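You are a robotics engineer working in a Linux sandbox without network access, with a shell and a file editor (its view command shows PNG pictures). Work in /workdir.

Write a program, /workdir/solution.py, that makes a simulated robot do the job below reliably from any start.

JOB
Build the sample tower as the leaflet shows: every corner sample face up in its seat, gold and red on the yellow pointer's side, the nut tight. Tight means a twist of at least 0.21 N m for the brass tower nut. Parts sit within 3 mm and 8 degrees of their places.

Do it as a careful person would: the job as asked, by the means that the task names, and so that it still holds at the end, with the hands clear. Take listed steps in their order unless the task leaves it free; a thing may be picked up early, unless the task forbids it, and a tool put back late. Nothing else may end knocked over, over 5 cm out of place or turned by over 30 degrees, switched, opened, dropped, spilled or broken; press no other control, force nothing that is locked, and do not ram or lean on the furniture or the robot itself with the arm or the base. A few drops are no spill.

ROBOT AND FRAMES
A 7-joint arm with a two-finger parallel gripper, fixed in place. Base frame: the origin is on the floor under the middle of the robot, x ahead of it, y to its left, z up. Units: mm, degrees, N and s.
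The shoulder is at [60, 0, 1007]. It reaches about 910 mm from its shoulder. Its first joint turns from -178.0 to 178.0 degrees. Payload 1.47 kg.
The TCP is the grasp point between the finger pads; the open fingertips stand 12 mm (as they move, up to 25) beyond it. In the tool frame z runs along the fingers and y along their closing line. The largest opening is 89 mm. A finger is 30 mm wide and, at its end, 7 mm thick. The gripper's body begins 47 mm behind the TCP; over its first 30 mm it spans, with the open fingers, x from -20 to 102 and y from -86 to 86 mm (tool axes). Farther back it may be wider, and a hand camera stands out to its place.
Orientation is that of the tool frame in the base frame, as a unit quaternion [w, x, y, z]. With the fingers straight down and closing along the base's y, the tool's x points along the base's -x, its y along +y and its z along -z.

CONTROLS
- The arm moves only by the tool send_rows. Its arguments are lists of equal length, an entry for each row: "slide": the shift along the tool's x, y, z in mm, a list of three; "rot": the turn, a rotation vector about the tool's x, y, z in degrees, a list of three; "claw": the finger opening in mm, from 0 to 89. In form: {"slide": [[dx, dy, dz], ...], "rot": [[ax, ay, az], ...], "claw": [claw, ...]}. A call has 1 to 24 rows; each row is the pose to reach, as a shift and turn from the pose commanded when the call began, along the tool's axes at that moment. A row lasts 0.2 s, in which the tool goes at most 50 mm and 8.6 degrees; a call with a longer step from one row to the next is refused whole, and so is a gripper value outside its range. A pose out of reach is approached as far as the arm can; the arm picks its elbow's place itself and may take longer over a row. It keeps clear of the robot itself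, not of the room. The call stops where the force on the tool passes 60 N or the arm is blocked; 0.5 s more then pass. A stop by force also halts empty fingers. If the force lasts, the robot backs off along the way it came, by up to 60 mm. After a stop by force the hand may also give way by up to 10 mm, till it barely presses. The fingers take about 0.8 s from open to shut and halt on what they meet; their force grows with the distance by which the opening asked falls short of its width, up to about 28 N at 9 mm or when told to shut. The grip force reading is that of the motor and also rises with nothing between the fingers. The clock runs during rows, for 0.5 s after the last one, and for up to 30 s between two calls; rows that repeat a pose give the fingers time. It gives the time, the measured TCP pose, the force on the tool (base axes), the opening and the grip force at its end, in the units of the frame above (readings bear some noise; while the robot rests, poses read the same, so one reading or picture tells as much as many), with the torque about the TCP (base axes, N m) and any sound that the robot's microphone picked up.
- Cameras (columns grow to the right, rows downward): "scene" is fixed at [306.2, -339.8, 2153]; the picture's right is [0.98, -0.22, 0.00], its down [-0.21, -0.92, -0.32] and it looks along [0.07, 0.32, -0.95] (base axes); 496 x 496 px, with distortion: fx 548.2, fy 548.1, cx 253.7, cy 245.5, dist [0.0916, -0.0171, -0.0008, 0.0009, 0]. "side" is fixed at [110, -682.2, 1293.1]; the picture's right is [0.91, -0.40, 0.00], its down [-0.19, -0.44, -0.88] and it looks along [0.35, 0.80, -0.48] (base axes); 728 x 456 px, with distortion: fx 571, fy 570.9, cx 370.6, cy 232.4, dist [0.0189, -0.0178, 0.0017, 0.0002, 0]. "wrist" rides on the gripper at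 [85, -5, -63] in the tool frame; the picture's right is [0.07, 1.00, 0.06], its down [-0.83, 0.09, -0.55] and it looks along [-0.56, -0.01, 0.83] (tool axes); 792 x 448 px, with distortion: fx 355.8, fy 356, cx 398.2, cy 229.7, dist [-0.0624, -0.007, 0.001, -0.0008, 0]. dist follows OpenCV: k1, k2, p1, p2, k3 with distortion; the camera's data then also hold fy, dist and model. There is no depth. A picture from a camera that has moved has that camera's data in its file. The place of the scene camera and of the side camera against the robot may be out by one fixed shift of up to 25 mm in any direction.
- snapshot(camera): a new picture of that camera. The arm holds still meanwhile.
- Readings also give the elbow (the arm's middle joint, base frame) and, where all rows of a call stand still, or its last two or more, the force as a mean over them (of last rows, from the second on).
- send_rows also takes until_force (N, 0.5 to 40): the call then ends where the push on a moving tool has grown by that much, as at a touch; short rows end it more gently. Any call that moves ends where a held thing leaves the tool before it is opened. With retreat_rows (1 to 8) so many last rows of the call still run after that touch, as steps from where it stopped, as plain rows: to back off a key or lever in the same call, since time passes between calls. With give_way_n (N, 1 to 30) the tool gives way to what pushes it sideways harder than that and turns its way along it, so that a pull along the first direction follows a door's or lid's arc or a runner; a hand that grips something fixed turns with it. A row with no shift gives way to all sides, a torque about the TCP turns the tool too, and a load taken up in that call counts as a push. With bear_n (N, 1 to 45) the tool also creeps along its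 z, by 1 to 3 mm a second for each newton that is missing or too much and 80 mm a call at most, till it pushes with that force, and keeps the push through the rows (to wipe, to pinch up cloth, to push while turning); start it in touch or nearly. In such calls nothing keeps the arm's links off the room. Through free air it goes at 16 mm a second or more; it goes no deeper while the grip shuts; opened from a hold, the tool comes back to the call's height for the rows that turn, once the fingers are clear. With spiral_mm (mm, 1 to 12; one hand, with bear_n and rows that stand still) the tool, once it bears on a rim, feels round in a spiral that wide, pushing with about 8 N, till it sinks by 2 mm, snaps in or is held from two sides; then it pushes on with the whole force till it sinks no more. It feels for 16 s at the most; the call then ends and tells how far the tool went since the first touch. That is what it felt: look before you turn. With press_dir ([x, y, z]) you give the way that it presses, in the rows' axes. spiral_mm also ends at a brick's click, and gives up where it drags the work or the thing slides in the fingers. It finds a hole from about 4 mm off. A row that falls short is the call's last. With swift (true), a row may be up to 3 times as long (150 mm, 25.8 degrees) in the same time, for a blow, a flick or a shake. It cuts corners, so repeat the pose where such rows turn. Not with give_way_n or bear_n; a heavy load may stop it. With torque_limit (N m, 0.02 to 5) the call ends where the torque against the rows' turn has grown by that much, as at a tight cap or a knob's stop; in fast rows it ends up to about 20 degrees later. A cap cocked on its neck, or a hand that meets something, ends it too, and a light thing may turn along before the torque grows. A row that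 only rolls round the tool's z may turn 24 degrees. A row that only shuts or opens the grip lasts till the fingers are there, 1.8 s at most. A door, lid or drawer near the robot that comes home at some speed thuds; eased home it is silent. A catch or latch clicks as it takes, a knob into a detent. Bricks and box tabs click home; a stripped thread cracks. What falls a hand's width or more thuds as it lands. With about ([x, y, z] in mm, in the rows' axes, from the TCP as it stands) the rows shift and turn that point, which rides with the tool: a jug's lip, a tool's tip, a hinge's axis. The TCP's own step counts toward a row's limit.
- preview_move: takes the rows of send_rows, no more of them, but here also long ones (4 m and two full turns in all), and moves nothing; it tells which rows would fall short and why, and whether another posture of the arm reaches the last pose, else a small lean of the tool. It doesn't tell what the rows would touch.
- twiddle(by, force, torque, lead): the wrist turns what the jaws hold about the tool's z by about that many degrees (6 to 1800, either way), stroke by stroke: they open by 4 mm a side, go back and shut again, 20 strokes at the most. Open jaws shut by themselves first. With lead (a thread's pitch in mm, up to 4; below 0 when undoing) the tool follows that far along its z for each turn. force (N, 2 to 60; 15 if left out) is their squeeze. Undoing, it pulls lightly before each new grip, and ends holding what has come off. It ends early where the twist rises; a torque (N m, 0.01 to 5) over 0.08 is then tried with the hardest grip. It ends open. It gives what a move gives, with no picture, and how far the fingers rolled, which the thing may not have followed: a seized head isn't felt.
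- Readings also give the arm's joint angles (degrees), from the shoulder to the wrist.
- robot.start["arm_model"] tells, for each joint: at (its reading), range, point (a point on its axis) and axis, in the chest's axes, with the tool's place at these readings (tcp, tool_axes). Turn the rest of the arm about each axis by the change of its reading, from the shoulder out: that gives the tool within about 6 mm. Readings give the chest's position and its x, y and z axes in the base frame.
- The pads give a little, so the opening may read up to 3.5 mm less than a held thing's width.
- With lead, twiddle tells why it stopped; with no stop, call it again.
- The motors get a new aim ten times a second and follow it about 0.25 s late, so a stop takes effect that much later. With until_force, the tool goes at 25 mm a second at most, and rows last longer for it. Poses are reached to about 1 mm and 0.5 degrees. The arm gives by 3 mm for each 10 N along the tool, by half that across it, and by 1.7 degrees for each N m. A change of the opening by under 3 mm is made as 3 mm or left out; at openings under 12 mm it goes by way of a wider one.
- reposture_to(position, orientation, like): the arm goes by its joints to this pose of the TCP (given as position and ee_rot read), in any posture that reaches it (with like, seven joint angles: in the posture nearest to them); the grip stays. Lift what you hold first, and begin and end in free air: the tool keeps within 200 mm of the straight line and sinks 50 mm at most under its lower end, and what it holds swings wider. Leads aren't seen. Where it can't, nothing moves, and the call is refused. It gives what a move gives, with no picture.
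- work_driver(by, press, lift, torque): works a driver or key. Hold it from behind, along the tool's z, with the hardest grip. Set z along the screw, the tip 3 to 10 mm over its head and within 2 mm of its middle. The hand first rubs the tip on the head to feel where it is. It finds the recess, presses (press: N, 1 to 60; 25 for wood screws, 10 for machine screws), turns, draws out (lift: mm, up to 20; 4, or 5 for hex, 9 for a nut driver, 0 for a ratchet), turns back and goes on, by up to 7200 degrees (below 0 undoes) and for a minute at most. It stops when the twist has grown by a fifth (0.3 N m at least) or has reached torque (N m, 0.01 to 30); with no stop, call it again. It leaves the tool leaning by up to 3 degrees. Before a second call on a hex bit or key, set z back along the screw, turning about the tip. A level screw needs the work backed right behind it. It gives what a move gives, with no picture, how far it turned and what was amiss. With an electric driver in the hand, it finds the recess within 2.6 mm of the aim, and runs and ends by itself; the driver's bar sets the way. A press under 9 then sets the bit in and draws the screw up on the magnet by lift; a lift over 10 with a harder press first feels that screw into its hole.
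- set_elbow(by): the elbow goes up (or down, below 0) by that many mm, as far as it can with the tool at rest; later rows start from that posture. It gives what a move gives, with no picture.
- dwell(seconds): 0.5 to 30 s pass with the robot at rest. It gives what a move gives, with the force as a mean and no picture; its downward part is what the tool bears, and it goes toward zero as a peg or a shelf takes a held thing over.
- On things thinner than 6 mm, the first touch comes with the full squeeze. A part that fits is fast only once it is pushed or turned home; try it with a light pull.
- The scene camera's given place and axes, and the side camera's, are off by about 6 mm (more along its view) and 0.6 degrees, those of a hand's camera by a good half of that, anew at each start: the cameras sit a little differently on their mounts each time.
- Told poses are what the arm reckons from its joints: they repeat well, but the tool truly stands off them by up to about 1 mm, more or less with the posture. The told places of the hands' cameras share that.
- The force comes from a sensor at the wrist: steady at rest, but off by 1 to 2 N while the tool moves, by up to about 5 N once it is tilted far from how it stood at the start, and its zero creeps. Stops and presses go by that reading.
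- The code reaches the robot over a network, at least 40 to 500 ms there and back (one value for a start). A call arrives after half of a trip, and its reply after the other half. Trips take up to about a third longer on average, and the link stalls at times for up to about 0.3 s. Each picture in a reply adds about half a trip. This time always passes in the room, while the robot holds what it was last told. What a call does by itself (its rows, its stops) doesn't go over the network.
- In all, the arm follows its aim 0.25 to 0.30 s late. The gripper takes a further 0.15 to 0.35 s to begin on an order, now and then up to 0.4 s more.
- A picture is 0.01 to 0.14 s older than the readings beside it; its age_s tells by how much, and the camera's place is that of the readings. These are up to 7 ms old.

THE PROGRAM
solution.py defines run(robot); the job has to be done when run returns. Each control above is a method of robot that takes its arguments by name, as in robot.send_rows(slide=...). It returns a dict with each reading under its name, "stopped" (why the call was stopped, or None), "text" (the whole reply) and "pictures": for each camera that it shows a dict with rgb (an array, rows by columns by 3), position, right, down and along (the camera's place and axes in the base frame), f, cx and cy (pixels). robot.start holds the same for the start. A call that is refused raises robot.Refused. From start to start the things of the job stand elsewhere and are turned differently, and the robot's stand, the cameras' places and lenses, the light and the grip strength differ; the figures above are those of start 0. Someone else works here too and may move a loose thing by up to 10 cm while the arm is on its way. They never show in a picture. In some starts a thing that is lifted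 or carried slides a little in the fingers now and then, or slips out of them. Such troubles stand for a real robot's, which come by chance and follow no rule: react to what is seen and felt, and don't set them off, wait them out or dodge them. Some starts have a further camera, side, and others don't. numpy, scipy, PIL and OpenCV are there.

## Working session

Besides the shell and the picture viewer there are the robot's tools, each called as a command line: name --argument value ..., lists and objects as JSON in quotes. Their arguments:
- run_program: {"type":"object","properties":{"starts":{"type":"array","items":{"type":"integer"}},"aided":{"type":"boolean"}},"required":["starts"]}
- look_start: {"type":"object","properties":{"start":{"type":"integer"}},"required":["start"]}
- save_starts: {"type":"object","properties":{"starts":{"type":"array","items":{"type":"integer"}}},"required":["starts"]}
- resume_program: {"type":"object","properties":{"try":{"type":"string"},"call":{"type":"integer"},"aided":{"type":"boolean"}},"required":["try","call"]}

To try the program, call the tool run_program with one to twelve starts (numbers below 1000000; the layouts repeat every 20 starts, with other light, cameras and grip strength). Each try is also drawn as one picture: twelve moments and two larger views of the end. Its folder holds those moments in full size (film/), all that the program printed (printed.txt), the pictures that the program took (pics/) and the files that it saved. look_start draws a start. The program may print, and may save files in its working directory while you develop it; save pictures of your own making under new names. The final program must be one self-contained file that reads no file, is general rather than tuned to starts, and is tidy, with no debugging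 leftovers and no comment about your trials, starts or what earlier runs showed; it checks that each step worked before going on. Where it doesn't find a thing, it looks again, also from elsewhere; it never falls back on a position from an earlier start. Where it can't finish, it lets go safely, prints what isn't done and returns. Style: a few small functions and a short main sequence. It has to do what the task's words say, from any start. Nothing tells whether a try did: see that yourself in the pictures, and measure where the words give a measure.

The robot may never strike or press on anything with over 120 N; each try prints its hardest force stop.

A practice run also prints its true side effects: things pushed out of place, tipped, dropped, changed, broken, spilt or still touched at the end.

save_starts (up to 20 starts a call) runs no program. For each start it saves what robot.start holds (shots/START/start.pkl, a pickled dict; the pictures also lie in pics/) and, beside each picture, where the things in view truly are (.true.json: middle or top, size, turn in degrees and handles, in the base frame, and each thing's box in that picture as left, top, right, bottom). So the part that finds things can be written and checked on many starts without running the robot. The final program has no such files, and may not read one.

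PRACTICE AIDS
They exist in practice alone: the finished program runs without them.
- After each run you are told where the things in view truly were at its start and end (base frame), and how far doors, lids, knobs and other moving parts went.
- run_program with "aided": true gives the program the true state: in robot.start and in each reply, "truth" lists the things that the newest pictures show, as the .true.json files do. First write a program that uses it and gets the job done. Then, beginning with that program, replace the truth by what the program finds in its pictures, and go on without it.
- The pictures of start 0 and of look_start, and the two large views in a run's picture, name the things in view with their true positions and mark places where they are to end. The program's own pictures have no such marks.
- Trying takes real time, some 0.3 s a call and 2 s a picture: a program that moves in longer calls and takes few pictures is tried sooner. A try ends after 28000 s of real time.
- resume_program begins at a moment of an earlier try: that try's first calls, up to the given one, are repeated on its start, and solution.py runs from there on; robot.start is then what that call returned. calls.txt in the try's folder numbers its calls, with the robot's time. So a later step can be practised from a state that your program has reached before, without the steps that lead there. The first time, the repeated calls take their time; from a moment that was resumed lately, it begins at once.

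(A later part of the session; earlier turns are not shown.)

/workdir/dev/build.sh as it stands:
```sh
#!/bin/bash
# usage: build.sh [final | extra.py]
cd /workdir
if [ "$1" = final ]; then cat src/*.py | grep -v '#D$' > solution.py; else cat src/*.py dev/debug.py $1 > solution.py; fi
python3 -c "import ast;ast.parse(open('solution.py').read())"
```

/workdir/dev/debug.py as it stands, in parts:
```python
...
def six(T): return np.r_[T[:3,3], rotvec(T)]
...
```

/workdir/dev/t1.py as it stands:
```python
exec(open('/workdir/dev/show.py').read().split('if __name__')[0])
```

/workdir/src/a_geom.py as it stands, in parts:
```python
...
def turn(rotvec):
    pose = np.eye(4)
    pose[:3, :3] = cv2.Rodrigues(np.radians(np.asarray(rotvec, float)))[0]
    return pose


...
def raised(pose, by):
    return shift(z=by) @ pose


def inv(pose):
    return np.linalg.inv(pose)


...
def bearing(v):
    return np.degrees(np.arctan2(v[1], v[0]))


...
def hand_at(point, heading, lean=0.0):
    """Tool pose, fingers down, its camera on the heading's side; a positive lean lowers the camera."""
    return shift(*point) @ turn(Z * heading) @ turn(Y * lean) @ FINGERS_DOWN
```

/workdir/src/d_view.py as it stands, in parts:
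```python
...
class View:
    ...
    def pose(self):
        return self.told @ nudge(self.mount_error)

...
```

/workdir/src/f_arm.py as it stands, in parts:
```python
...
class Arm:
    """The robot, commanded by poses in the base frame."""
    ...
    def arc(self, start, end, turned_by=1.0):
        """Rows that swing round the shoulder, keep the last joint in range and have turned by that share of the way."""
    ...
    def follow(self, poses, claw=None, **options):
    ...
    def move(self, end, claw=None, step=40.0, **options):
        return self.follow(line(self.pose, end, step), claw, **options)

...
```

```bash
cd /workdir && for s in 2 8 9 10 18; do echo "== $s"; grep -E "^!|^Trouble|^Stopped|^Not" runs/022_start$s/trace.txt | grep -v "^Trouble" | cut -c1-170; done; ls runs/022_start12
```

```text
== 2
! 172.80 sleeve : the fingers met something beside the sleeve [576. 488. 820.] 34.40 @56
! regrasp large tier 0.00 0.00 [582.2 593.8 757.6] @94
! slid large tier [ -0.7  -0.2 -13.5   0.1  -5.3   0. ] 0.57 26.00 #39 @118
! 340.00 large tier : the large tier slipped out [545. 224. 844.] 10.00 @120
! slid large white sample [ 0.9  1.1 -1.3 -0.   3.5 -0.1] 0.76 72.00 #46 @145
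! slid large blue sample [-0.1  0.2  1.   0.7 -4.1  0.4] 0.89 72.00 #56 @169
! 500.50 large red sample : the arm did not get where it should (stopped in row 1: the held thing  [519.  60. 820.] 16.40 @191
! spiral stopped in row 2: it sank and bears again, or [  1.3   1.1 -49.1] [1.  1.5 2. ] @272
! 930.60 medium red sample : the arm did not get where it should (stopped in row 20: the held thing [533. 153. 945.] 2.80 @366
! not there medium red sample [518.9 131.2 763.1] @388
! overview for medium red sample @388
! 1090.60 medium red sample : the arm did not get where it should (None) [ 491.  260. 1016.] 20.40 @423
! not there medium red sample [517.6 135.2 792.3] @444
! overview for medium red sample @444
! slid medium red sample [ -0.7  -0.1  -0.8   0.3 -12.7   0.1] 0.86 58.00 #149 @481
! slid medium gold sample [-5.2  1.5 -4.4  0.2  4.2  0. ] 0.81 58.00 #159 @504
! not in place @514
! slid medium gold sample [ 2.2 -0.5  2.1 -2.7 -0.5 -0.7] 0.72 58.90 #171 @535
! not in place @545
! regrasp small white sample 17.35 0.00 [ 558.2 -102.2  757.6] @631
! slid small white sample [-2.8 -0.1 -3.2  0.2  3.   0.5] 0.70 44.00 #213 @655
! not in place @665
! 1791.10 small red sample : the arm did not get where it should (stopped in row 10: the held thing [624.  77. 859.] 18.40 @728
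! weak small gold sample at [ 461.4 -210.4  758.1] tilt 9.24 0.68 @769
! overview for small gold sample @769
! not there small gold sample [851.2 565.4 781.7] @790
! overview for small gold sample @813
! not there small gold sample [808.6 412.1 786.6] @836
! weak small gold sample at [ 463.8 -211.7  756.2] tilt 0.00 0.69 @863
! spiral stopped in row 2: it sank and bears again, or [ -0.5  -0.1 -25.4] [0.9 0.1 0.8] @899
== 8
! slid sleeve [ 0.  -0.2 -9.   0.   0.2  0. ] 0.76 23.50 #24 @64
! slid large red sample [ 0.2  0.2 -0.2  0.2  3.5 -0.1] 0.82 71.30 #61 @156
! spiral None [ -0.8  -0.3 -80.3] [ 0.1 -0.2  0.1] @230
! spiral stopped in row 2: it sank and bears again, or [ -0.9   0.6 -73.2] [ 0.5 -0.4  1.7] @353
! slid small tier [ 0.1 -0.8 -5.6  0.2 -0.9 -0. ] 0.89 25.70 #146 @376
! spiral stopped in row 2: it sank and bears again, or [ -1.6   0.7 -50.3] [ 0.5 -0.2  1.5] @379
! slid small white sample [-3.8 -0.8 -5.3  0.1  3.9  0.6] 0.75 43.50 #155 @403
! not in place @412
! overview for small white sample @417
! not there small white sample [ 482.3 -478.4  757.9] @442
! 999.30 small blue sample : the small blue sample is no longer where it was [ 541. -279.  814.] 57.50 @476
! not there small blue sample [ 544.3 -265.3  752. ] @489
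! 1126.80 small gold sample : the arm did not get where it should (stopped in row 24: the held thing [577.   4. 886.] 32.70 @546
! weak small gold sample at [604.1  75.3 761.7] tilt 180.00 0.66 @573
! overview for small gold sample @573
! not there small gold sample [ 686.5 -516.6  744.3] @598
! not there small gold sample [895.6 431.9 751.9] @621
! overview for small gold sample @621
! not there small gold sample [ 285.5 -429.8  749.7] @646
! not there small gold sample [350.6  19.3 770.4] @660
! weak small gold sample at [855.5 264.  767.3] tilt 90.00 0.63 @668
! not there small gold sample [847.6 264.3 767.3] @676
! 1470.80 small gold sample : there is no way to take the small gold sample [655.  92. 938.] 88.80 @682
! not there small gold sample [597.2  63.3 766.6] @697
! overview for small gold sample @697
! not there small gold sample [599.4  74.7 748.2] @722
! not there small gold sample [595.7  62.5 769.3] @746
! not there small gold sample [895.9 432.2 751.7] @753
! overview for small gold sample @753
! not there small gold sample [ 300.2 -430.1  766.6] @778
! not there small gold sample [865.9 276.  748.9] @802
! 1767.80 small gold sample : the small gold sample was not found [774. 374. 908.] 88.80 @802
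! overview for small gold sample @815
! not there small gold sample [600.6  77.3 749. ] @838
! weak small gold sample at [604.5  75.  762.8] tilt 180.00 0.65 @861
! overview for small gold sample @867
! not there small gold sample [ 285.3 -430.   748.7] @891
! not there small gold sample [858.8 268.3 768.3] @915
! weak small gold sample at [599.   70.7 766.7] tilt 90.00 0.69 @921
! 2080.60 small gold sample : there is no way to take the small gold sample [656.  93. 940.] 88.80 @921
! not there small gold sample [597.5  62.9 766.7] @940
! overview for small gold sample @940
! not there small gold sample [599.7  75.  748. ] @964
! not there small gold sample [597.8  61.1 764.1] @988
! not there small gold sample [895.1 431.8 752.6] @995
! overview for small gold sample @995
! not there small gold sample [600.4  77.9 748.6] @1020
! not there small gold sample [351.8  19.5 767. ] @1035
! not there small gold sample [594.   62.6 766.2] @1041
! not there small gold sample [603.7  68.9 753. ] @1053
! not there small gold sample [849.5 280.  769.2] @1061
! 2458.30 small gold sample : the small gold sample was not found [770. 347. 858.] 88.80 @1061
! overview for small gold sample @1075
! not there small gold sample [599.5  74.9 748. ] @1101
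! weak small gold sample at [602.9  69.1 768.2] tilt 90.00 0.69 @1123
! not there small gold sample [895.  431.8 753. ] @1130
! overview for small gold sample @1130
! not there small gold sample [ 687.  -516.   745.5] @1154
! not there small gold sample [351.9  19.7 769.2] @1168
! not there small gold sample [601.4  61.4 768.2] @1187
! 2763.80 small gold sample : the small gold sample was not found [578.  88. 918.] 88.80 @1187
Stopped: the small gold sample could not be put in its place
Not done: small gold sample, header, nut, tightening the nut
== 9
! not in place @193
! 572.80 sleeve : the sleeve is no longer where it was [207. 492. 824.] 38.40 @233
! slid small white sample [ 0.2 -0.4  2.7 -0.2  0.8  0.1] 0.82 42.00 #173 @447
! spiral None [ 2.3 -3.3 -1.9] [3.  4.5 5.3] @562
== 10
! spiral None [ -1.2   0.6 -80.1] [0.5 2.2 0.4] @64
! spiral stopped in row 2: it sank and bears again, or [ -3.3   0.8 -25.3] [ 0.7  2.4 -0.2] @88
! slid large gold sample [-0.3  0.5  0.4 -1.2  4.1  1.1] 0.88 70.80 #69 @186
! spiral None [ -0.2   0.2 -79.6] [-0.1 -0.4 -0.6] @212
! 715.90 medium red sample : the arm did not get where it should (stopped in row 8: the held thing  [ 365. -137.  819.] 26.40 @302
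! regrasp medium gold sample 6.47 0.00 [ 534.2 -221.9  754.2] @345
! 815.20 medium gold sample : the medium gold sample is no longer where it was [ 578. -249.  820.] 25.30 @348
! regrasp medium gold sample 9.82 0.00 [ 510.2 -221.9  754.2] @363
! spiral stopped in row 2: it sank and bears again, or [ -1.2   1.  -48.5] [-0.1 -0.9  0.1] @437
! 1211.60 small gold sample : the arm did not get where it should (stopped in row 22: the held thing [497. -90. 845.] 5.90 @529
! 1284.50 small gold sample : the small gold sample does not go into its seat [519. 113. 922.] 43.10 @567
! 1353.80 small gold sample : the small gold sample does not go into its seat [518. 114. 921.] 43.10 @605
== 18
! slid large white sample [-0.4  1.1 -1.   0.2  4.9 -0.5] 0.92 68.80 #39 @108
! slid medium gold sample [ 1.  -0.3  2.6  0.   0.8  0.1] 0.89 55.60 #126 @323
! overview for small white sample @381
! 883.00 small white sample : the arm did not get where it should (stopped in row 24: the held thing [433.  58. 939.] 30.80 @413
! not there small white sample [256.1 252.2 772.6] @434
! overview for small white sample @434
! 997.90 small white sample : there is no way to take the small white sample [353.  70. 873.] 88.30 @461
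! 1041.10 small white sample : there is no way to take the small white sample [363.  56. 872.] 88.30 @477
! 1088.50 small white sample : there is no way to take the small white sample [352.  69. 872.] 88.30 @492
! 1131.30 small white sample : there is no way to take the small white sample [363.  56. 872.] 88.30 @507
! 1178.80 small white sample : there is no way to take the small white sample [354.  68. 873.] 88.30 @523
Stopped: the small white sample could not be put in its place
Not done: small white sample, small blue sample, small red sample, small gold sample, header, nut, tightening the nut
calls.txt
film
film.png
log.pkl
pics
printed.txt
solution.py
table.pkl
texts.txt
trace.txt
```

```bash
cd /workdir && cat dev/tx.py; for a in "2 366" "8 546" "10 529" "18 413"; do set -- $a; echo "== $1"; grep -E "^($(($2-1))|$2|$(($2+1))) " runs/022_start$1/texts.txt | cut -c1-620; grep -E "route.*@$(($2-1))" runs/022_start$1/trace.txt | cut -c1-250; grep -E "^$(($2-2)) |^$(($2-1)) |^$2 |^$(($2+1)) " runs/022_start$1/calls.txt | cut -c1-80; done
```

```text
import sys,re
run,a,b=sys.argv[1],int(sys.argv[2]),int(sys.argv[3])
for l in open(f'/workdir/runs/{run}/texts.txt'):
    if a<=int(l.split()[0])<=b:
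        l=re.sub(r"ee_rot: \[.*?\] |joint angles.*\]\] ?|position: |ft_force: |gripper_width: |grasp_force: |send_rows |'|t: [\d.]+ |; the commanded pose is now the measured one",'',l.strip()); print(l[:int(sys.argv[4]) if len(sys.argv)>4 else 190])
== 2
365 send_rows {'claw': 3} | t: 925.5 position: [471.0, -105.6, 821.6] ee_rot: [-0.002, 0.955, -0.297, 0.0] ft_force: [0.3, -0.5, -0.1] torque: [0.07, 0.02, -0.02] gripper_width: 58.0 grasp_force: 27.7 joint angles: [5.5, 5.6, -19.9, 137.5, 3.5, 37.3, 17.5] elbow: [138.9, -10.0, 1294.1] joints allow a turn about the tool's z of: [160.0, -190.0] chest position: [0.2, -0.2, 1007.2] chest axes: [[1.0, 0.0, 0.0], [0.0, 1.0, 0.0], [0.0, 0.0, 1.0]] stops so far: 1
366 send_rows {'claw': 24} | t: 930.6 position: [532.9, 153.2, 945.1] ee_rot: [0.0, 0.782, 0.623, 0.002] ft_force: [0.6, -0.7, 0.1] torque: [0.11, 0.06, -0.01] gripper_width: 2.8 grasp_force: 1.2 joint angles: [13.8, 6.2, 4.2, 113.3, -0.5, 60.3, -58.9] elbow: [139.9, 24.0, 1292.9] joints allow a turn about the tool's z of: [230.0, -110.0] chest position: [0.3, -0.1, 1007.2] chest axes: [[1.0, 0.0, -0.0001], [0.0, 1.0, 0.0], [0.0001, 0.0, 1.0]] heard: thud stops so far: 1 stopped in row 20: the held thing left the tool; the commanded pose is now the measured one
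367 dwell {'seconds': 1.0} | t: 932.5 position: [532.8, 153.3, 944.9] ee_rot: [-0.001, 0.781, 0.624, 0.002] ft_force: [0.2, -0.6, 0.1] mean force: [0.33, -0.51, 0.04] torque: [0.08, 0.01, -0.01] gripper_width: 0.0 grasp_force: 21.8 joint angles: [13.8, 6.2, 4.2, 113.3, -0.5, 60.3, -58.9] elbow: [141.2, 24.0, 1293.1] chest position: [0.2, -0.2, 1007.2] chest axes: [[1.0, 0.0, 0.0], [0.0, 1.0, 0.0], [0.0, 0.0, 1.0]] stops so far: 1
  route [  0   0   0   0   0   0   0   0   0   0   0   0   0   0  75  90  90 180 180 180 180] 0.00 5 @365
364 923.9 s send_rows
365 925.5 s send_rows
366 930.6 s send_rows
367 932.5 s dwell
== 8
545 send_rows {'claw': 3} | t: 1121.0 position: [378.3, -258.7, 810.9] ee_rot: [0.001, -0.591, 0.807, -0.001] ft_force: [0.8, -0.3, 0.0] torque: [0.04, 0.12, -0.02] gripper_width: 43.5 grasp_force: 27.8 joint angles: [-15.1, 4.8, -23.9, 140.9, 3.6, 34.6, 65.8] elbow: [125.0, -39.1, 1295.0] joints allow a turn about the tool's z of: [110.0, -240.0] chest position: [-0.1, -0.1, 1007.0] chest axes: [[1.0, 0.0, 0.0], [0.0, 1.0, 0.0], [0.0, 0.0, 1.0]]
546 send_rows {'claw': 24} | t: 1126.8 position: [577.1, 3.7, 885.9] ee_rot: [-0.002, 0.931, 0.365, -0.003] ft_force: [0.5, -0.1, 0.2] torque: [0.01, 0.09, -0.02] gripper_width: 32.7 grasp_force: 0.1 joint angles: [-7.1, 14.4, 8.0, 112.9, -2.4, 53.2, -40.7] elbow: [183.0, -8.1, 1278.1] joints allow a turn about the tool's z of: [220.0, -140.0] chest position: [-0.1, -0.1, 1007.0] chest axes: [[1.0, 0.0, 0.0], [0.0, 1.0, 0.0], [0.0, 0.0, 1.0]] stopped in row 24: the held thing left the tool; the commanded pose is now the measured one
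547 dwell {'seconds': 1.0} | t: 1128.4 position: [577.1, 3.7, 885.8] ee_rot: [-0.002, 0.931, 0.364, -0.003] ft_force: [0.6, 0.0, 0.0] mean force: [0.68, -0.1, 0.04] torque: [-0.01, 0.1, -0.01] gripper_width: 0.0 grasp_force: 17.1 joint angles: [-7.1, 14.4, 8.0, 112.9, -2.4, 53.3, -40.6] elbow: [183.0, -8.1, 1278.1] chest position: [-0.1, -0.1, 1007.0] chest axes: [[1.0, 0.0, 0.0], [0.0, 1.0, 0.0], [0.0, 0.0, 1.0]]
  route [  0   0   0   0   0   0   0   0   0   0   0   0   0   0   0   0   0   0   0   0   0  15  45 105 135 180 180 180 180] 0.00 5 @545
544 1119.7 s send_rows
545 1121.0 s send_rows
546 1126.8 s send_rows
547 1128.4 s dwell
== 10
528 send_rows {'claw': 3} | t: 1206.4 position: [303.6, -318.8, 821.2] ee_rot: [0.002, 1.0, -0.021, -0.001] ft_force: [-0.4, -0.2, 0.0] torque: [0.04, -0.06, 0.0] gripper_width: 43.1 grasp_force: 27.8 joint angles: [-12.2, 1.9, -40.2, 142.3, 1.7, 36.2, -51.4] elbow: [101.0, -44.0, 1299.0] joints allow a turn about the tool's z of: [270.0, -120.0] chest position: [0.2, 0.1, 1007.1] chest axes: [[1.0, 0.0, 0.0], [0.0, 1.0, 0.0], [0.0, 0.0, 1.0]]
529 send_rows {'claw': 24} | t: 1211.6 position: [497.1, -89.7, 845.3] ee_rot: [-0.001, -0.362, 0.932, 0.003] ft_force: [-0.7, -0.4, 0.1] torque: [0.07, -0.12, 0.0] gripper_width: 5.9 grasp_force: 1.9 joint angles: [19.3, 7.1, -31.2, 131.5, 5.6, 42.8, 121.7] elbow: [145.0, 1.1, 1292.3] joints allow a turn about the tool's z of: [50.0, -300.0] chest position: [0.2, 0.1, 1007.1] chest axes: [[1.0, 0.0, 0.0], [0.0, 1.0, 0.0], [0.0, 0.0, 1.0]] stopped in row 22: the held thing left the tool; the commanded pose is now the measured one
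530 dwell {'seconds': 1.0} | t: 1213.4 position: [497.2, -90.0, 845.3] ee_rot: [-0.001, -0.362, 0.932, 0.003] ft_force: [-0.6, -0.5, 0.1] mean force: [-0.69, -0.54, 0.08] torque: [0.08, -0.1, 0.01] gripper_width: 0.0 grasp_force: 15.8 joint angles: [19.3, 7.1, -31.2, 131.5, 5.6, 42.8, 121.6] elbow: [145.0, 1.1, 1292.3] chest position: [0.2, 0.1, 1007.1] chest axes: [[1.0, 0.0, 0.0], [0.0, 1.0, 0.0], [0.0, 0.0, 1.0]]
  route [  0   0   0   0   0   0   0   0   0   0   0   0   0   0   0   0   0   0   0   0   0  75 135 165 180 180 180] 0.00 5 @528
527 1205.0 s send_rows
528 1206.4 s send_rows
529 1211.6 s send_rows
530 1213.4 s dwell
== 18
412 send_rows {'claw': 3} | t: 877.3 position: [360.5, -303.1, 818.4] ee_rot: [-0.001, 0.773, 0.634, -0.001] ft_force: [-0.6, 0.3, -0.7] torque: [-0.06, -0.1, 0.02] gripper_width: 42.0 grasp_force: 27.6 joint angles: [-43.8, 6.2, -1.4, 136.9, 0.2, 37.1, -124.0] elbow: [118.9, -59.1, 1293.1] joints allow a turn about the tool's z of: [300.0, -50.0] chest position: [-0.1, -0.2, 1007.1] chest axes: [[1.0, 0.0, 0.0], [0.0, 1.0, 0.0], [0.0, 0.0, 1.0]]
413 send_rows {'claw': 24} | t: 883.0 position: [433.3, 57.8, 938.9] ee_rot: [0.0, 0.946, -0.325, -0.001] ft_force: [-1.0, 0.5, -0.6] torque: [-0.07, -0.14, 0.03] gripper_width: 30.8 grasp_force: 0.7 joint angles: [-9.0, -16.4, 16.8, 138.0, 5.6, 58.0, 42.0] elbow: [28.0, 20.2, 1301.9] joints allow a turn about the tool's z of: [140.0, -230.0] chest position: [-0.1, -0.2, 1007.1] chest axes: [[1.0, 0.0, 0.0], [0.0, 1.0, 0.0], [0.0, 0.0, 1.0]] stopped in row 24: the held thing left the tool; the commanded pose is now the measured one
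414 dwell {'seconds': 1.0} | t: 884.7 position: [433.5, 57.8, 938.9] ee_rot: [-0.001, 0.946, -0.326, -0.001] ft_force: [-1.0, 0.3, -0.5] mean force: [-1.01, 0.29, -0.65] torque: [-0.05, -0.15, 0.03] gripper_width: 0.0 grasp_force: 21.6 joint angles: [-9.0, -16.4, 16.7, 137.9, 5.7, 58.0, 42.0] elbow: [28.0, 20.2, 1301.9] chest position: [-0.1, -0.2, 1007.1] chest axes: [[1.0, 0.0, 0.0], [0.0, 1.0, 0.0], [0.0, 0.0, 1.0]]
  route [  0   0   0   0   0   0   0   0   0   0   0   0   0   0   0   0   0   0   0  15 105 120 150 165 165] 0.00 5 @412
411 875.9 s send_rows
412 877.3 s send_rows
413 883.0 s send_rows
414 884.7 s dwell
```

```bash
cd /workdir && cat dev/t10.py; for s in 3 6 7 11 12 13 19; do echo "== $s: $(grep -E "tier on foot" runs/022_start$s/trace.txt | sed -E 's/.* (-?[0-9.]+) ?\] colour.*/\1/' | tr '\n' ' ')"; echo "   tower: $(grep -E "^  tower " runs/022_start$s/trace.txt | sed -E 's/.* (-?[0-9.]+) ?\].*/\1/' | tr '\n' ' ')"; done; grep -n -A22 "^medium gold sample at" runs/022_start6/trace.txt | cut -c1-200
```

```text
exec(open('/workdir/dev/t1.py').read())
for run in sys.argv[1:]:
  L,kit=load(run); tower=[]; print(run)
  for k,(tag,v,th) in enumerate(L):
    if tag=='tower': foot=th[0]
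    if tag=='check':
        t=th[0]; views=[L[k-2][1],L[k-1][1]]; tower=[x for x in tower if not(x.kind is t.kind and apart(x.pose,t.pose)[0]<15)]+[t]
        if len(tower)>11:
            med=[x for x in tower if x.kind.size=='medium']; out=[]
            for x in med[1:]:
                r=refit(x,views,(1.2,1.2,1.5,3,3,2),screens=[foot]+[y for y in tower if y is not x]); d=inv(x.pose)@r.pose
                out.append('%s z%+.1f t%.0f y%+.1f (%.2f)'%(x.kind.colour[0],d[2,3],tilt(d),bearing(d[:2,0]),r.score))
            print(' ',k,t.kind.name[:11].ljust(11),*out,sep=' | ')
== 3: 90. 90.1 90. 89.7 90.2 90.5 90.5 90.7 89.9 90.2 90.1 90.1 
   tower: 0.1 -0.1 -0.2 0.4 -0.3 -0.4 0.2 0.2 0. -0.4 -0.3 -0.5 -3.3 -0.1 0.5 0.3 -0.3 0.2 3.8 0.2 -0. 
== 6: 90.2 90.3 90.4 90.7 90.1 89.9 89.9 90.8 90. 90.2 90.1 90.2 
   tower: -0. 0.1 -0.1 -0.2 1.3 -0.4 -0.1 -0.1 -0.5 -0.1 -0.4 0.3 -1.2 -0.2 0.1 -0.2 -0. 3.9 -1.7 -0.2 -0.4 
== 7: 89.9 90. 89.7 90.1 90.5 90.5 90.4 90.3 90.2 90.2 90.2 90. 90.3 
   tower: -0.1 0.1 -0.2 0.1 0.3 0.3 0.3 0.1 0.1 -0.1 2.5 0.9 -0.1 -0.9 0.1 -0.3 0. -0.5 0. -2.8 0.2 -0.3 
== 11: 89.7 89.6 89.8 89.8 89.9 89.8 90. 89.9 89.6 89.7 89.8 90.2 
   tower: -0.1 0.1 -0.1 -0.1 0.1 0.1 -0. -0. 0.1 0.8 -0.1 0.2 -0.1 0.1 0.2 0. 0.4 -1.6 1. -1.1 -0.1 -0.4 
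== 12: 89.9 90. 90.1 89.8 90. 89.8 89.7 89.7 89.9 89.9 89.6 89.5 89.4 
   tower: 0.1 0. -0.1 0.3 -0.1 -0.1 0.7 -0.1 0.1 -0.5 0. 0. -0.1 1.8 0.1 -0.1 0. 2.4 0.2 0.8 -0.3 -0.1 
== 13: 90.1 90.1 90.2 90.3 90. 90.1 90.1 90.1 90.1 90.2 90.2 89.9 
   tower: -0. -0. 0.1 0. -0.2 -0.2 -0.6 -0.1 0.2 -0.2 -0.2 0.1 -2.5 -0. 0.6 -1.1 1.4 0.1 3.6 -0.3 -0.2 
== 19: 90. 90. 89.9 89.9 90. 90. 90.2 89.8 90.1 89.7 89.7 89.8 89.7 
   tower: 0.2 -0.1 0.1 -0.1 0.1 -0.1 0.3 -0. 0.3 -1.3 -0. 0.6 -0.3 1. -0.1 -0.3 0.5 0.3 -0.5 -2.2 -0.2 -0. 
162:medium gold sample at [ 548.8 -259.   741.6] tilt 0.00 0.80 @320
163-  plan 0.67 56.13 inf @320
164-  pre [ 0.  -0.1  0.1  0.   0.  -0.2] 0.86 room 30.00 #125 @323
165-  down None [ 0.3 -0.   0.3  0.1  0.4 -0.2] [-18.  30.  -9. 112.   7.  38.  34.] @324
166-  route [  0   0   0   0   0   0   0   0   0   0   0   0   0   0   0   0   0   0  15  75  75 165 165] 0.00 5 @326
167-  inhand [-0.2  0.1  0.4 -0.3  0.5 -0.1] 0.88 56.20 #126 @330
168-  tier [-0.1  0.2 -0.   0.1  0.   0.2] 0.85 #127 @330
169-  lower False [ 0.   0.1  9.   0.2 -0.   0.3] [ 0.1 -0.1  0.7] @331
170-  inhand [-0.5 -0.2 -0.4  0.2  0.5 -0.3] 0.85 56.20 #128 @332
171-  tier [-0.1  0.3  0.2  0.1 -0.1  0.2] 0.81 #129 @332
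172-  lower False [ 0.6 -0.3 -0.3  0.   0.1 -0.2] [-0.3  0.2  0.4] @333
173-  tower [-0.4  0.5 -0.1  0.   0.  -1.2] 0.74 0.74 #131 @339
174-  tier on foot [-0.1  0.2 86.5 -0.1 -0.  90.8] colour 0.77 0.68 @339
175-  CHECK [ 0.6 -0.6  0.2  1.1 -0.9 -0.4] 0.72 0.50 #132 @339
176- inspect [480.5 466.9 751.8] 8 / 8 #134 @345
177-sleeve at [480.7 466.8 740.6] tilt 0.00 0.84 @345
178-  plan 0.20 25.01 inf @345
179-  pre [-0.3  0.1  0.4  0.  -0.   0.1] 0.98 room 13.55 #135 @348
180-  down None [-0.3  0.2 -0.6 -0.2 -0.3  0.1] [ 24.  44.  38. 103. -84.  50. -66.] @349
181-  route [  0   0   0   0   0   0  15  15 150 165 165 165 165 165] 15.00 5 @351
182-  inhand [-0.  -0.2  0.7  0.  -0.1  0. ] 0.91 25.40 #136 @353
183-  rod [ 0.3 -0.5  0.1] 0.82 #137 @353
184-  lower False [ 0.4 -0.1 -0.5 -0.  -0.1 -0.4] [-0.4  0.4 -0.2] @354
```

```bash
cd /workdir && grep -n -A13 "^medium gold sample at" runs/022_start3/trace.txt | cut -c1-200; grep -n -A13 "^small gold sample at" runs/022_start3/trace.txt | cut -c1-200 | tail -6
```

```text
160:medium gold sample at [ 340.4 -229.1  753.1] tilt 0.00 0.73 @313
161-  plan 1.11 54.35 inf @313
162-  pre [ 0.1 -0.2  0.1  0.   0.   0.1] 0.95 room 30.00 #125 @316
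163-  down None [-0.2 -0.5 -0.1 -0.1  0.  -0.4] [ -1.  -1. -38. 155.  -2.  26.   2.] @317
164-  route [  0   0   0   0   0   0   0   0   0   0   0   0   0  60  75 165 165] 0.00 5 @319
165-  inhand [ 1.  -0.4 -0.1 -0.3  1.3 -0.3] 0.79 54.40 #126 @322
166-  tier [ 0.1 -0.1 -0.2  0.1 -0.2  0.1] 0.88 #127 @322
167-  lower False [-0.1 -0.   8.8 -0.3 -0.1 -0.2] [0.4 0.3 0.1] @323
168-  inhand [-0.2 -0.2  0.1  0.   1.  -0.3] 0.91 54.40 #128 @324
169-  tier [ 0.1 -0.1 -0.   0.1 -0.3  0. ] 0.89 #129 @324
170-  lower False [ 0.1 -0.2 -0.6  0.1  0.   0.2] [ 0.3 -0.3  0.5] @325
171-  tower [-0.   0.1 -0.1  0.   0.  -3.3] 0.85 0.84 #131 @332
172-  tier on foot [-0.1 -0.  83.5 -0.3  0.3 90.7] colour 0.69 0.81 @332
173-  CHECK [-0.6  1.   1.5  0.2  0.6  0.8] 0.74 0.50 #132 @332
253-  inhand [-0.1 -0.3 -0.6 -0.   0.   0.1] 0.70 41.30 #185 @468
254-  tier [ 0.1 -0.   0.1 -0.1 -0.3  0.2] 0.93 #186 @468
255-  lower False [-1.1  0.5  1.1 -0.   0.3  0.3] [0.9 0.9 3.6] @469
256-  tower [ 0.  -0.4  0.4  0.   0.   3.8] 0.81 0.86 #188 @475
257-  tier on foot [ -0.2  -0.  128.7   0.    0.2  90.1] colour 0.59 0.81 @475
258-  CHECK [-0.1  0.3  0.4 -0.5 -0.3 -1.3] 0.78 0.50 #189 @475
```

```bash
cd /workdir && python3 dev/tx.py 022_start3 324 328; python3 dev/show.py 022_start3 128 128n 186n && cat > dev/e6.py <<'EOF'
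def _run(robot):
    arm=Arm(robot)
    def yaw(tag):
        tr=robot.snapshot(camera='wrist')['truth']; tr=tr['things'] if isinstance(tr,dict) else tr
        _print(tag,arm.opening,arm.force,[(t['name'][:18],np.round(t['centre'],1).tolist(),t['yaw']) for t in tr if 'medium' in t['name'] and ('tier' in t['name'] or 'gold' in t['name'])])
    yaw('low'); w=arm.opening
    arm.follow([arm.pose]*4,w+5); yaw('open')
    for _ in range(3):
        arm.move(raised(arm.pose,12),step=12); yaw('up')
EOF
dev/build.sh dev/e6.py
```

```text
325 {claw: 1, until_force: 5} | [516.5, 9.5, 861.3] [0.3, -0.3, 0.5] torque: [0.04, 0.08, 0.01] 54.4 27.4 
326 {claw: 4} | [516.5, 9.6, 861.4] [0.3, 0.2, 0.1] mean force: [0.36, 0.11, 0.19] torque: [-0.03, 0.04, 0.01] 59.5 0.1 
327 {claw: 4} | [516.0, 9.4, 901.3] [0.4, 0.2, 0.1] torque: [-0.04, 0.06, 0.0] 59.5 0.1 
328 {claw: 11} | [528.8, -17.7, 973.7] [0.3, 0.4, 0.1] torque: [-0.06, 0.05, -0.01] 88.3 0.0 
```

View /workdir/v/a.png

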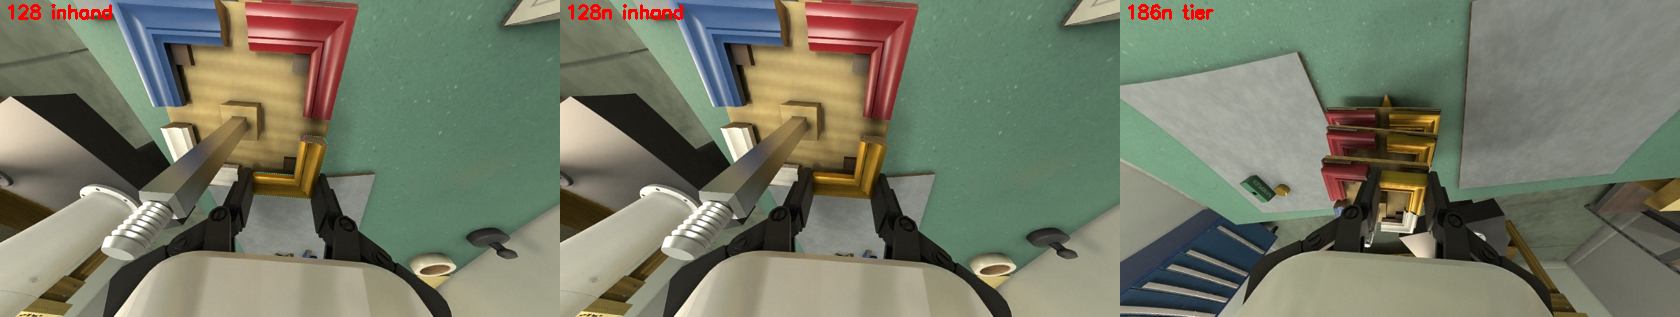

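resume_program --try "022_start3" --call 325 --aided true

```text
start 3: the program ran to its end; ended at 669 s after 10 calls; force stops 0; side effects: none; picture: runs/023_start3/film.png
truly, at the start (base frame, mm): tower foot middle [522.0, 67.0, 838.0], turned 65.0 degrees; black sleeve middle [530.0, 496.0, 765.0], turned 94.0 degrees; large tier middle [707.0, 397.0, 765.0], turned -43.0 degrees; large gold corner sample middle [456.0, -112.0, 762.0], turned -54.0 degrees; large red corner sample middle [640.0, -169.0, 760.0], turned 28.0 degrees; large blue corner sample middle [526.0, -124.0, 762.0], turned -53.0 degrees; large white corner sample middle [348.0, -85.0, 762.0], turned 109.0 degrees; black sleeve middle [468.0, 431.0, 765.0], turned 177.0 degrees; medium tier middle [471.0, 270.0, 765.0], turned 169.0 degrees; medium gold corner sample middle [341.0, -229.0, 762.0], turned -40.0 degrees; medium red corner sample middle [470.0, -267.0, 762.0], turned 129.0 degrees; medium blue corner sample middle [428.0, -236.0, 762.0], turned -55.0 degrees; medium white corner sample middle [552.0, -306.0, 762.0], turned -131.0 degrees; black sleeve middle [434.0, 391.0, 765.0], turned -81.0 degrees; small tier middle [609.0, 252.0, 765.0], turned 78.0 degrees; small gold corner sample middle [260.0, -331.0, 758.0], turned 78.0 degrees
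truly, at the end (base frame, mm): tower foot middle [522.0, 67.0, 838.0], turned 65.0 degrees; black sleeve middle [509.0, 72.0, 773.0], turned 55.0 degrees; large tier middle [510.0, 73.0, 795.0], turned -25.0 degrees; large gold corner sample middle [530.0, 15.0, 798.0], turned 65.0 degrees; large red corner sample middle [567.0, 93.0, 798.0], turned 155.0 degrees; large blue corner sample middle [489.0, 130.0, 798.0], turned -115.0 degrees; large white corner sample middle [453.0, 52.0, 798.0], turned -25.0 degrees; black sleeve middle [509.0, 73.0, 818.0], turned 137.0 degrees; medium tier middle [509.0, 73.0, 840.0], turned 151.0 degrees; medium gold corner sample middle [523.0, 26.0, 843.0], turned 61.0 degrees; medium red corner sample middle [557.0, 86.0, 843.0], turned 151.0 degrees; medium blue corner sample middle [497.0, 120.0, 843.0], turned -119.0 degrees; medium white corner sample middle [462.0, 60.0, 843.0], turned -29.0 degrees; black sleeve middle [434.0, 391.0, 765.0], turned -81.0 degrees; small tier middle [609.0, 252.0, 765.0], turned 78.0 degrees; small gold corner sample middle [260.0, -331.0, 758.0], turned 78.0 degrees
low 54.4 [ 0.3 -0.3  0.5] [('medium tier', [509.0, 73.0, 840.0], 154.0), ('medium gold corner', [525.0, 27.0, 843.0], 64.0)]
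open 59.5 [0.3 0.1 0.1] [('medium tier', [509.0, 73.0, 840.0], 151.0), ('medium gold corner', [523.0, 26.0, 843.0], 61.0)]
up 59.5 [0.5 0.2 0.1] [('medium tier', [509.0, 73.0, 840.0], 151.0), ('medium gold corner', [523.0, 26.0, 843.0], 61.0)]
up 59.5 [0.3 0.1 0. ] [('medium tier', [509.0, 73.0, 840.0], 151.0), ('medium gold corner', [523.0, 26.0, 843.0], 61.0)]
up 59.5 [0.3 0.2 0.2] [('medium tier', [509.0, 73.0, 840.0], 151.0), ('medium gold corner', [523.0, 26.0, 843.0], 61.0)]
wall 9 cpu 0
```

```bash
cd /workdir && cat > dev/e6.py <<'EOF'
def _run(robot):
    arm=Arm(robot)
    def yaw(tag):
        tr=robot.snapshot(camera='wrist')['truth']; tr=tr['things'] if isinstance(tr,dict) else tr
        _print(tag,arm.opening,arm.reply['grasp_force'],arm.force,[(t['name'][:18],np.round(t['centre'],1).tolist(),t['yaw']) for t in tr if 'medium' in t['name'] and ('tier' in t['name'] or 'gold' in t['name'])])
    yaw('low'); w=arm.opening
    for d in (-3,0.2,3.4,6.6,10):
        arm.follow([arm.pose]*4,w+d); yaw('open%g'%d)
EOF
dev/build.sh dev/e6.py
```

```text
(no output)
```

resume_program --try "022_start3" --call 325 --aided true

```text
start 3: the program ran to its end; ended at 672 s after 12 calls; force stops 0; side effects: tower medium white is still touched; picture: runs/024_start3/film.png
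truly, at the start (base frame, mm): tower foot middle [522.0, 67.0, 838.0], turned 65.0 degrees; black sleeve middle [530.0, 496.0, 765.0], turned 94.0 degrees; large tier middle [707.0, 397.0, 765.0], turned -43.0 degrees; large gold corner sample middle [456.0, -112.0, 762.0], turned -54.0 degrees; large red corner sample middle [640.0, -169.0, 760.0], turned 28.0 degrees; large blue corner sample middle [526.0, -124.0, 762.0], turned -53.0 degrees; large white corner sample middle [348.0, -85.0, 762.0], turned 109.0 degrees; black sleeve middle [468.0, 431.0, 765.0], turned 177.0 degrees; medium tier middle [471.0, 270.0, 765.0], turned 169.0 degrees; medium gold corner sample middle [341.0, -229.0, 762.0], turned -40.0 degrees; medium red corner sample middle [470.0, -267.0, 762.0], turned 129.0 degrees; medium blue corner sample middle [428.0, -236.0, 762.0], turned -55.0 degrees; medium white corner sample middle [552.0, -306.0, 762.0], turned -131.0 degrees; black sleeve middle [434.0, 391.0, 765.0], turned -81.0 degrees; small tier middle [609.0, 252.0, 765.0], turned 78.0 degrees; small gold corner sample middle [260.0, -331.0, 758.0], turned 78.0 degrees
truly, at the end (base frame, mm): tower foot middle [522.0, 67.0, 838.0], turned 65.0 degrees; large tier middle [510.0, 73.0, 795.0], turned -25.0 degrees; large gold corner sample middle [530.0, 15.0, 798.0], turned 65.0 degrees; large red corner sample middle [567.0, 93.0, 798.0], turned 155.0 degrees; large blue corner sample middle [489.0, 130.0, 798.0], turned -115.0 degrees; large white corner sample middle [453.0, 52.0, 798.0], turned -25.0 degrees; black sleeve middle [509.0, 73.0, 818.0], turned 137.0 degrees; medium tier middle [509.0, 73.0, 840.0], turned 150.0 degrees; medium gold corner sample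 middle [523.0, 26.0, 843.0], turned 61.0 degrees; medium red corner sample middle [557.0, 85.0, 843.0], turned 151.0 degrees; medium blue corner sample middle [497.0, 120.0, 843.0], turned -119.0 degrees; medium white corner sample middle [461.0, 60.0, 843.0], turned -30.0 degrees; black sleeve middle [434.0, 391.0, 765.0], turned -81.0 degrees; small tier middle [609.0, 252.0, 765.0], turned 78.0 degrees; small gold corner sample middle [260.0, -331.0, 758.0], turned 78.0 degrees; small red corner sample middle [517.0, -406.0, 761.0], turned 152.0 degrees
low 54.4 27.6 [ 0.3 -0.3  0.5] [('medium tier', [509.0, 73.0, 840.0], 154.0), ('medium gold corner', [525.0, 27.0, 843.0], 64.0)]
open-3 54.4 17.2 [0.5 0.2 0.3] [('medium tier', [509.0, 73.0, 840.0], 154.0), ('medium gold corner', [525.0, 27.0, 843.0], 64.0)]
open0.2 54.7 0.2 [0.3 0.2 0.1] [('medium tier', [509.0, 73.0, 840.0], 153.0), ('medium gold corner', [525.0, 26.0, 843.0], 64.0)]
open3.4 57.9 0.0 [0.3 0.1 0.1] [('medium tier', [509.0, 73.0, 840.0], 153.0), ('medium gold corner', [525.0, 26.0, 843.0], 64.0)]
open6.6 60.8 0.0 [0.3 0.1 0.1] [('medium tier', [509.0, 73.0, 840.0], 152.0), ('medium gold corner', [524.0, 26.0, 843.0], 62.0)]
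open10 64.0 0.1 [0.4 0.1 0. ] [('medium tier', [509.0, 73.0, 840.0], 150.0), ('medium gold corner', [523.0, 26.0, 843.0], 61.0)]
wall 16 cpu 0
```

```bash
cd /workdir
python3 dev/tx.py 022_start3 518 524; cat > dev/e5.py <<'EOF'
def _run(robot):
    arm=Arm(robot); z0=954.5; az=bearing(arm.pose[:3,3]-arm.shoulder); xy=arm.pose[:2,3].copy()
    def yaw():
        tr=robot.snapshot(camera='wrist')['truth']; tr=tr['things'] if isinstance(tr,dict) else tr
        return [(t['centre'][:2],t['yaw']) for t in tr if t['name'] in('tower foot',)]
    def tw(lim,push,step,n):
        arm.follow([arm.pose]*3,45); arm.move(raised(arm.pose,15)); z1=arm.pose[2,3]
        P=hand_at((*xy,z0),az); arm.follow(arm.arc(arm.pose,raised(P,8))); arm.move(P); arm.follow([P]*4,0); f=arm.force
        o={'bear_n':push} if push else {}
        P=arm.pose
        r=arm.follow([P]*5+[P@turn(Z*step*k) for k in range(1,n+1)],torque_limit=lim,**o)
        _print(lim,push,step,(r['stopped'] or '')[:18],six(inv(P)@arm.pose),f,arm.force,arm.torque[2],yaw())
    for a in((.3,7,2,10),(.3,7,2,5),(.3,10,2,5),(.33,10,2,5),(.33,14,2,5),(.4,14,2,5),(.3,7,2,5),(.3,10,2,5),(.25,0,2,5)): tw(*a)
    arm.follow([arm.pose]*3,45); arm.move(raised(arm.pose,35))
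EOF
dev/build.sh dev/e5.py
```

```text
518 twiddle {by: 1800, force: 8, torque: 0.07, lead: 1.5} | [512.6, 73.4, 952.0] [1.0, 0.2, 0.2] mean force: [0.99, 0.16, 0.2] torque: [-0.02, 0.14, 0.0] 44.8 0.1 fingers rolled: 1.0 strokes
519 {claw: 1} | [509.0, 72.7, 959.2] [1.0, 0.0, 0.0] torque: [0.01, 0.15, 0.01] 44.8 0.1 
520 {claw: 1} | [509.0, 74.1, 950.6] [0.9, 0.1, 0.2] torque: [-0.02, 0.14, 0.0] 44.8 0.1 
521 {claw: 4} | [509.3, 73.6, 952.3] [2.7, 2.4, 1.0] mean force: [2.3, 1.72, 0.69] torque: [0.02, 0.09, -0.02] 29.4 28.0 
522 {claw: 13, bear_n: 4.5, torque_limit: 0.3} | [509.3, 73.0, 951.6] [1.0, 0.6, 4.0] torque: [-0.06, 0.18, 0.2] 29.4 27.7 
523 {claw: 3} | [508.8, 72.7, 949.2] [1.0, 0.2, 0.2] mean force: [0.88, 0.37, 1.12] torque: [-0.01, 0.14, 0.0] 44.5 0.1 
524 {claw: 1} | [508.3, 72.5, 964.5] [0.7, 0.3, 0.1] torque: [-0.03, 0.1, 0.0] 44.5 0.1 
```

```bash
cd /workdir && sed -i 's/z0=954.5/z0=952/; s/xy=arm.pose\[:2,3\].copy()/xy=(509.3,73)/' dev/e5.py && dev/build.sh dev/e5.py
```

```text
(no output)
```

resume_program --try "022_start3" --call 518 --aided true

```text
start 3: the program ran to its end; ended at 1322 s after 66 calls; force stops 0; side effects: none; picture: runs/025_start3/film.png
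truly, at the start (base frame, mm): tower foot middle [522.0, 67.0, 838.0], turned 65.0 degrees; black sleeve middle [530.0, 496.0, 765.0], turned 94.0 degrees; large tier middle [707.0, 397.0, 765.0], turned -43.0 degrees; large gold corner sample middle [456.0, -112.0, 762.0], turned -54.0 degrees; large red corner sample middle [640.0, -169.0, 760.0], turned 28.0 degrees; large blue corner sample middle [526.0, -124.0, 762.0], turned -53.0 degrees; large white corner sample middle [348.0, -85.0, 762.0], turned 109.0 degrees; black sleeve middle [468.0, 431.0, 765.0], turned 177.0 degrees; medium tier middle [471.0, 270.0, 765.0], turned 169.0 degrees; medium gold corner sample middle [341.0, -229.0, 762.0], turned -40.0 degrees; medium red corner sample middle [470.0, -267.0, 762.0], turned 129.0 degrees; medium blue corner sample middle [428.0, -236.0, 762.0], turned -55.0 degrees; medium white corner sample middle [552.0, -306.0, 762.0], turned -131.0 degrees; black sleeve middle [434.0, 391.0, 765.0], turned -81.0 degrees; small tier middle [609.0, 252.0, 765.0], turned 78.0 degrees; small gold corner sample middle [260.0, -331.0, 758.0], turned 78.0 degrees
truly, at the end (base frame, mm): tower foot middle [547.0, 67.0, 838.0], turned 36.0 degrees; large tier middle [539.0, 78.0, 795.0], turned -54.0 degrees; large gold corner sample middle [529.0, 18.0, 798.0], turned 36.0 degrees; large red corner sample middle [599.0, 69.0, 798.0], turned 127.0 degrees; large blue corner sample middle [549.0, 139.0, 798.0], turned -144.0 degrees; large white corner sample middle [479.0, 88.0, 798.0], turned -54.0 degrees; black sleeve middle [539.0, 79.0, 818.0], turned 108.0 degrees; medium tier middle [539.0, 78.0, 840.0], turned 122.0 degrees; medium gold corner sample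 middle [528.0, 31.0, 842.0], turned 32.0 degrees; medium red corner sample middle [586.0, 67.0, 842.0], turned 122.0 degrees; medium blue corner sample middle [550.0, 126.0, 842.0], turned -148.0 degrees; medium white corner sample middle [491.0, 89.0, 842.0], turned -58.0 degrees; black sleeve middle [539.0, 78.0, 863.0], turned -138.0 degrees; small tier middle [539.0, 78.0, 885.0], turned -55.0 degrees; small gold corner sample middle [532.0, 40.0, 887.0], turned 35.0 degrees; small red corner sample middle [577.0, 71.0, 887.0], turned 126.0 degrees
0.3 7 2  [ 1.3 -0.7 -0.  -0.   0.3 19.2] [ 1.5 -0.5  0.3] [0.5 0.7 6. ] 0.18 [([526.0, 67.0], 61.0)]
0.3 7 2  [ 1.9 -2.4  0.1 -0.1  0.8  9.2] [ 1.4 -2.4  0.5] [1.4 1.1 7.1] 0.26 [([527.0, 67.0], 52.0)]
0.3 10 2  [ 3.8  0.1  0.9 -0.2  0.7  9.3] [-0.9  1.8  0. ] [1.1 1.2 8.7] 0.24 [([531.0, 64.0], 49.0)]
0.33 10 2  [ 2.3 -2.7  1.1  0.2  0.8  9.3] [ 1.5 -2.3  0.2] [0.5 0.1 8.4] 0.27 [([532.0, 66.0], 49.0)]
0.33 14 2  [ 2.5 -1.8  2.2  0.1  0.8  9.2] [1.  0.6 0.4] [ 0.7  2.  11.9] 0.28 [([535.0, 66.0], 49.0)]
0.4 14 2  [ 3.7 -0.9  2.   0.4  1.3  9.3] [-1.8  0.4  1. ] [ 1.8  2.9 13.1] 0.27 [([538.0, 65.0], 47.0)]
0.3 7 2  [ 1.2 -1.5  0.3  0.3  0.5  9.3] [ 1.4 -1.1  0.1] [2.1 0.6 5.5] 0.24 [([538.0, 64.0], 40.0)]
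0.3 10 2  [ 1.7 -3.4  0.3  0.4  0.5  9.6] [ 1.5 -2.   0.7] [-1.9  1.9 10.8] 0.01 [([541.0, 65.0], 38.0)]
0.25 0 2  [-0.1  0.1 -0.  -0.  -0.  10. ] [0.9 0.2 0. ] [1.  0.2 0. ] 0.0 [([547.0, 67.0], 36.0)]
wall 167 cpu 0
```

```bash
cd /workdir
grep -E "inspect" runs/022_start8/trace.txt | awk -F@ '$2>540 && $2<700' | cut -c1-100; grep -E "inspect" runs/022_start18/trace.txt | awk -F@ '$2>410 && $2<470' | cut -c1-100
```

```text
 inspect [566.5  -5.9 744.4] 3 / 3 #213 @559
 inspect [602.4 157.4 883.5] 3 / 3 #215 @563
 inspect [588.2 197.1 879.7] 3 / 3 #217 @567
 inspect [597.9  61.9 769.9] 3 / 3 #219 @573
 inspect [ 686.5 -516.6  744.3] 3 / 3 #221 @598
 inspect [602.  127.3 883.3] 2 / 3 #223 @602
 inspect [528.9 264.8 745.3] 2 / 3 #225 @608
 inspect [545.6  40.3 745.3] 2 / 3 #227 @614
 inspect [731.7 167.1 745.3] 3 / 3 #229 @621
 inspect [895.6 431.9 751.9] 3 / 3 #229 @621
 inspect [ 285.5 -429.8  749.7] 3 / 3 #231 @646
 inspect [602.  187.3 883.3] 2 / 3 #233 @651
 inspect [472.4 147.7 745.3] 3 / 3 #235 @656
 inspect [350.6  19.3 770.4] 3 / 3 #237 @660
 inspect [675.3  50.  745.3] 3 / 3 #239 @666
 inspect [871.4 277.3 751.9] 3 / 3 #240 @668
 inspect [658.5 274.5 745.3] 2 / 3 #242 @674
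 inspect [847.6 264.3 767.3] 3 / 3 #243 @676
 inspect [604.1  75.3 753.8] 3 / 3 #245 @682
 inspect [597.2  63.3 766.6] 3 / 3 #250 @697
 inspect [444.5  48.9 750.4] 6 / 6 #157 @429
 inspect [256.1 252.2 772.6] 5 / 6 #159 @434
 inspect [357.5  62.6 750.2] 6 / 6 #161 @461
```

```bash
cd /workdir && python3 dev/show.py 022_start8 212n 213n 218n 219n 244c 245c 022_start18 156n 160n 161n
```

```text
(no output)
```

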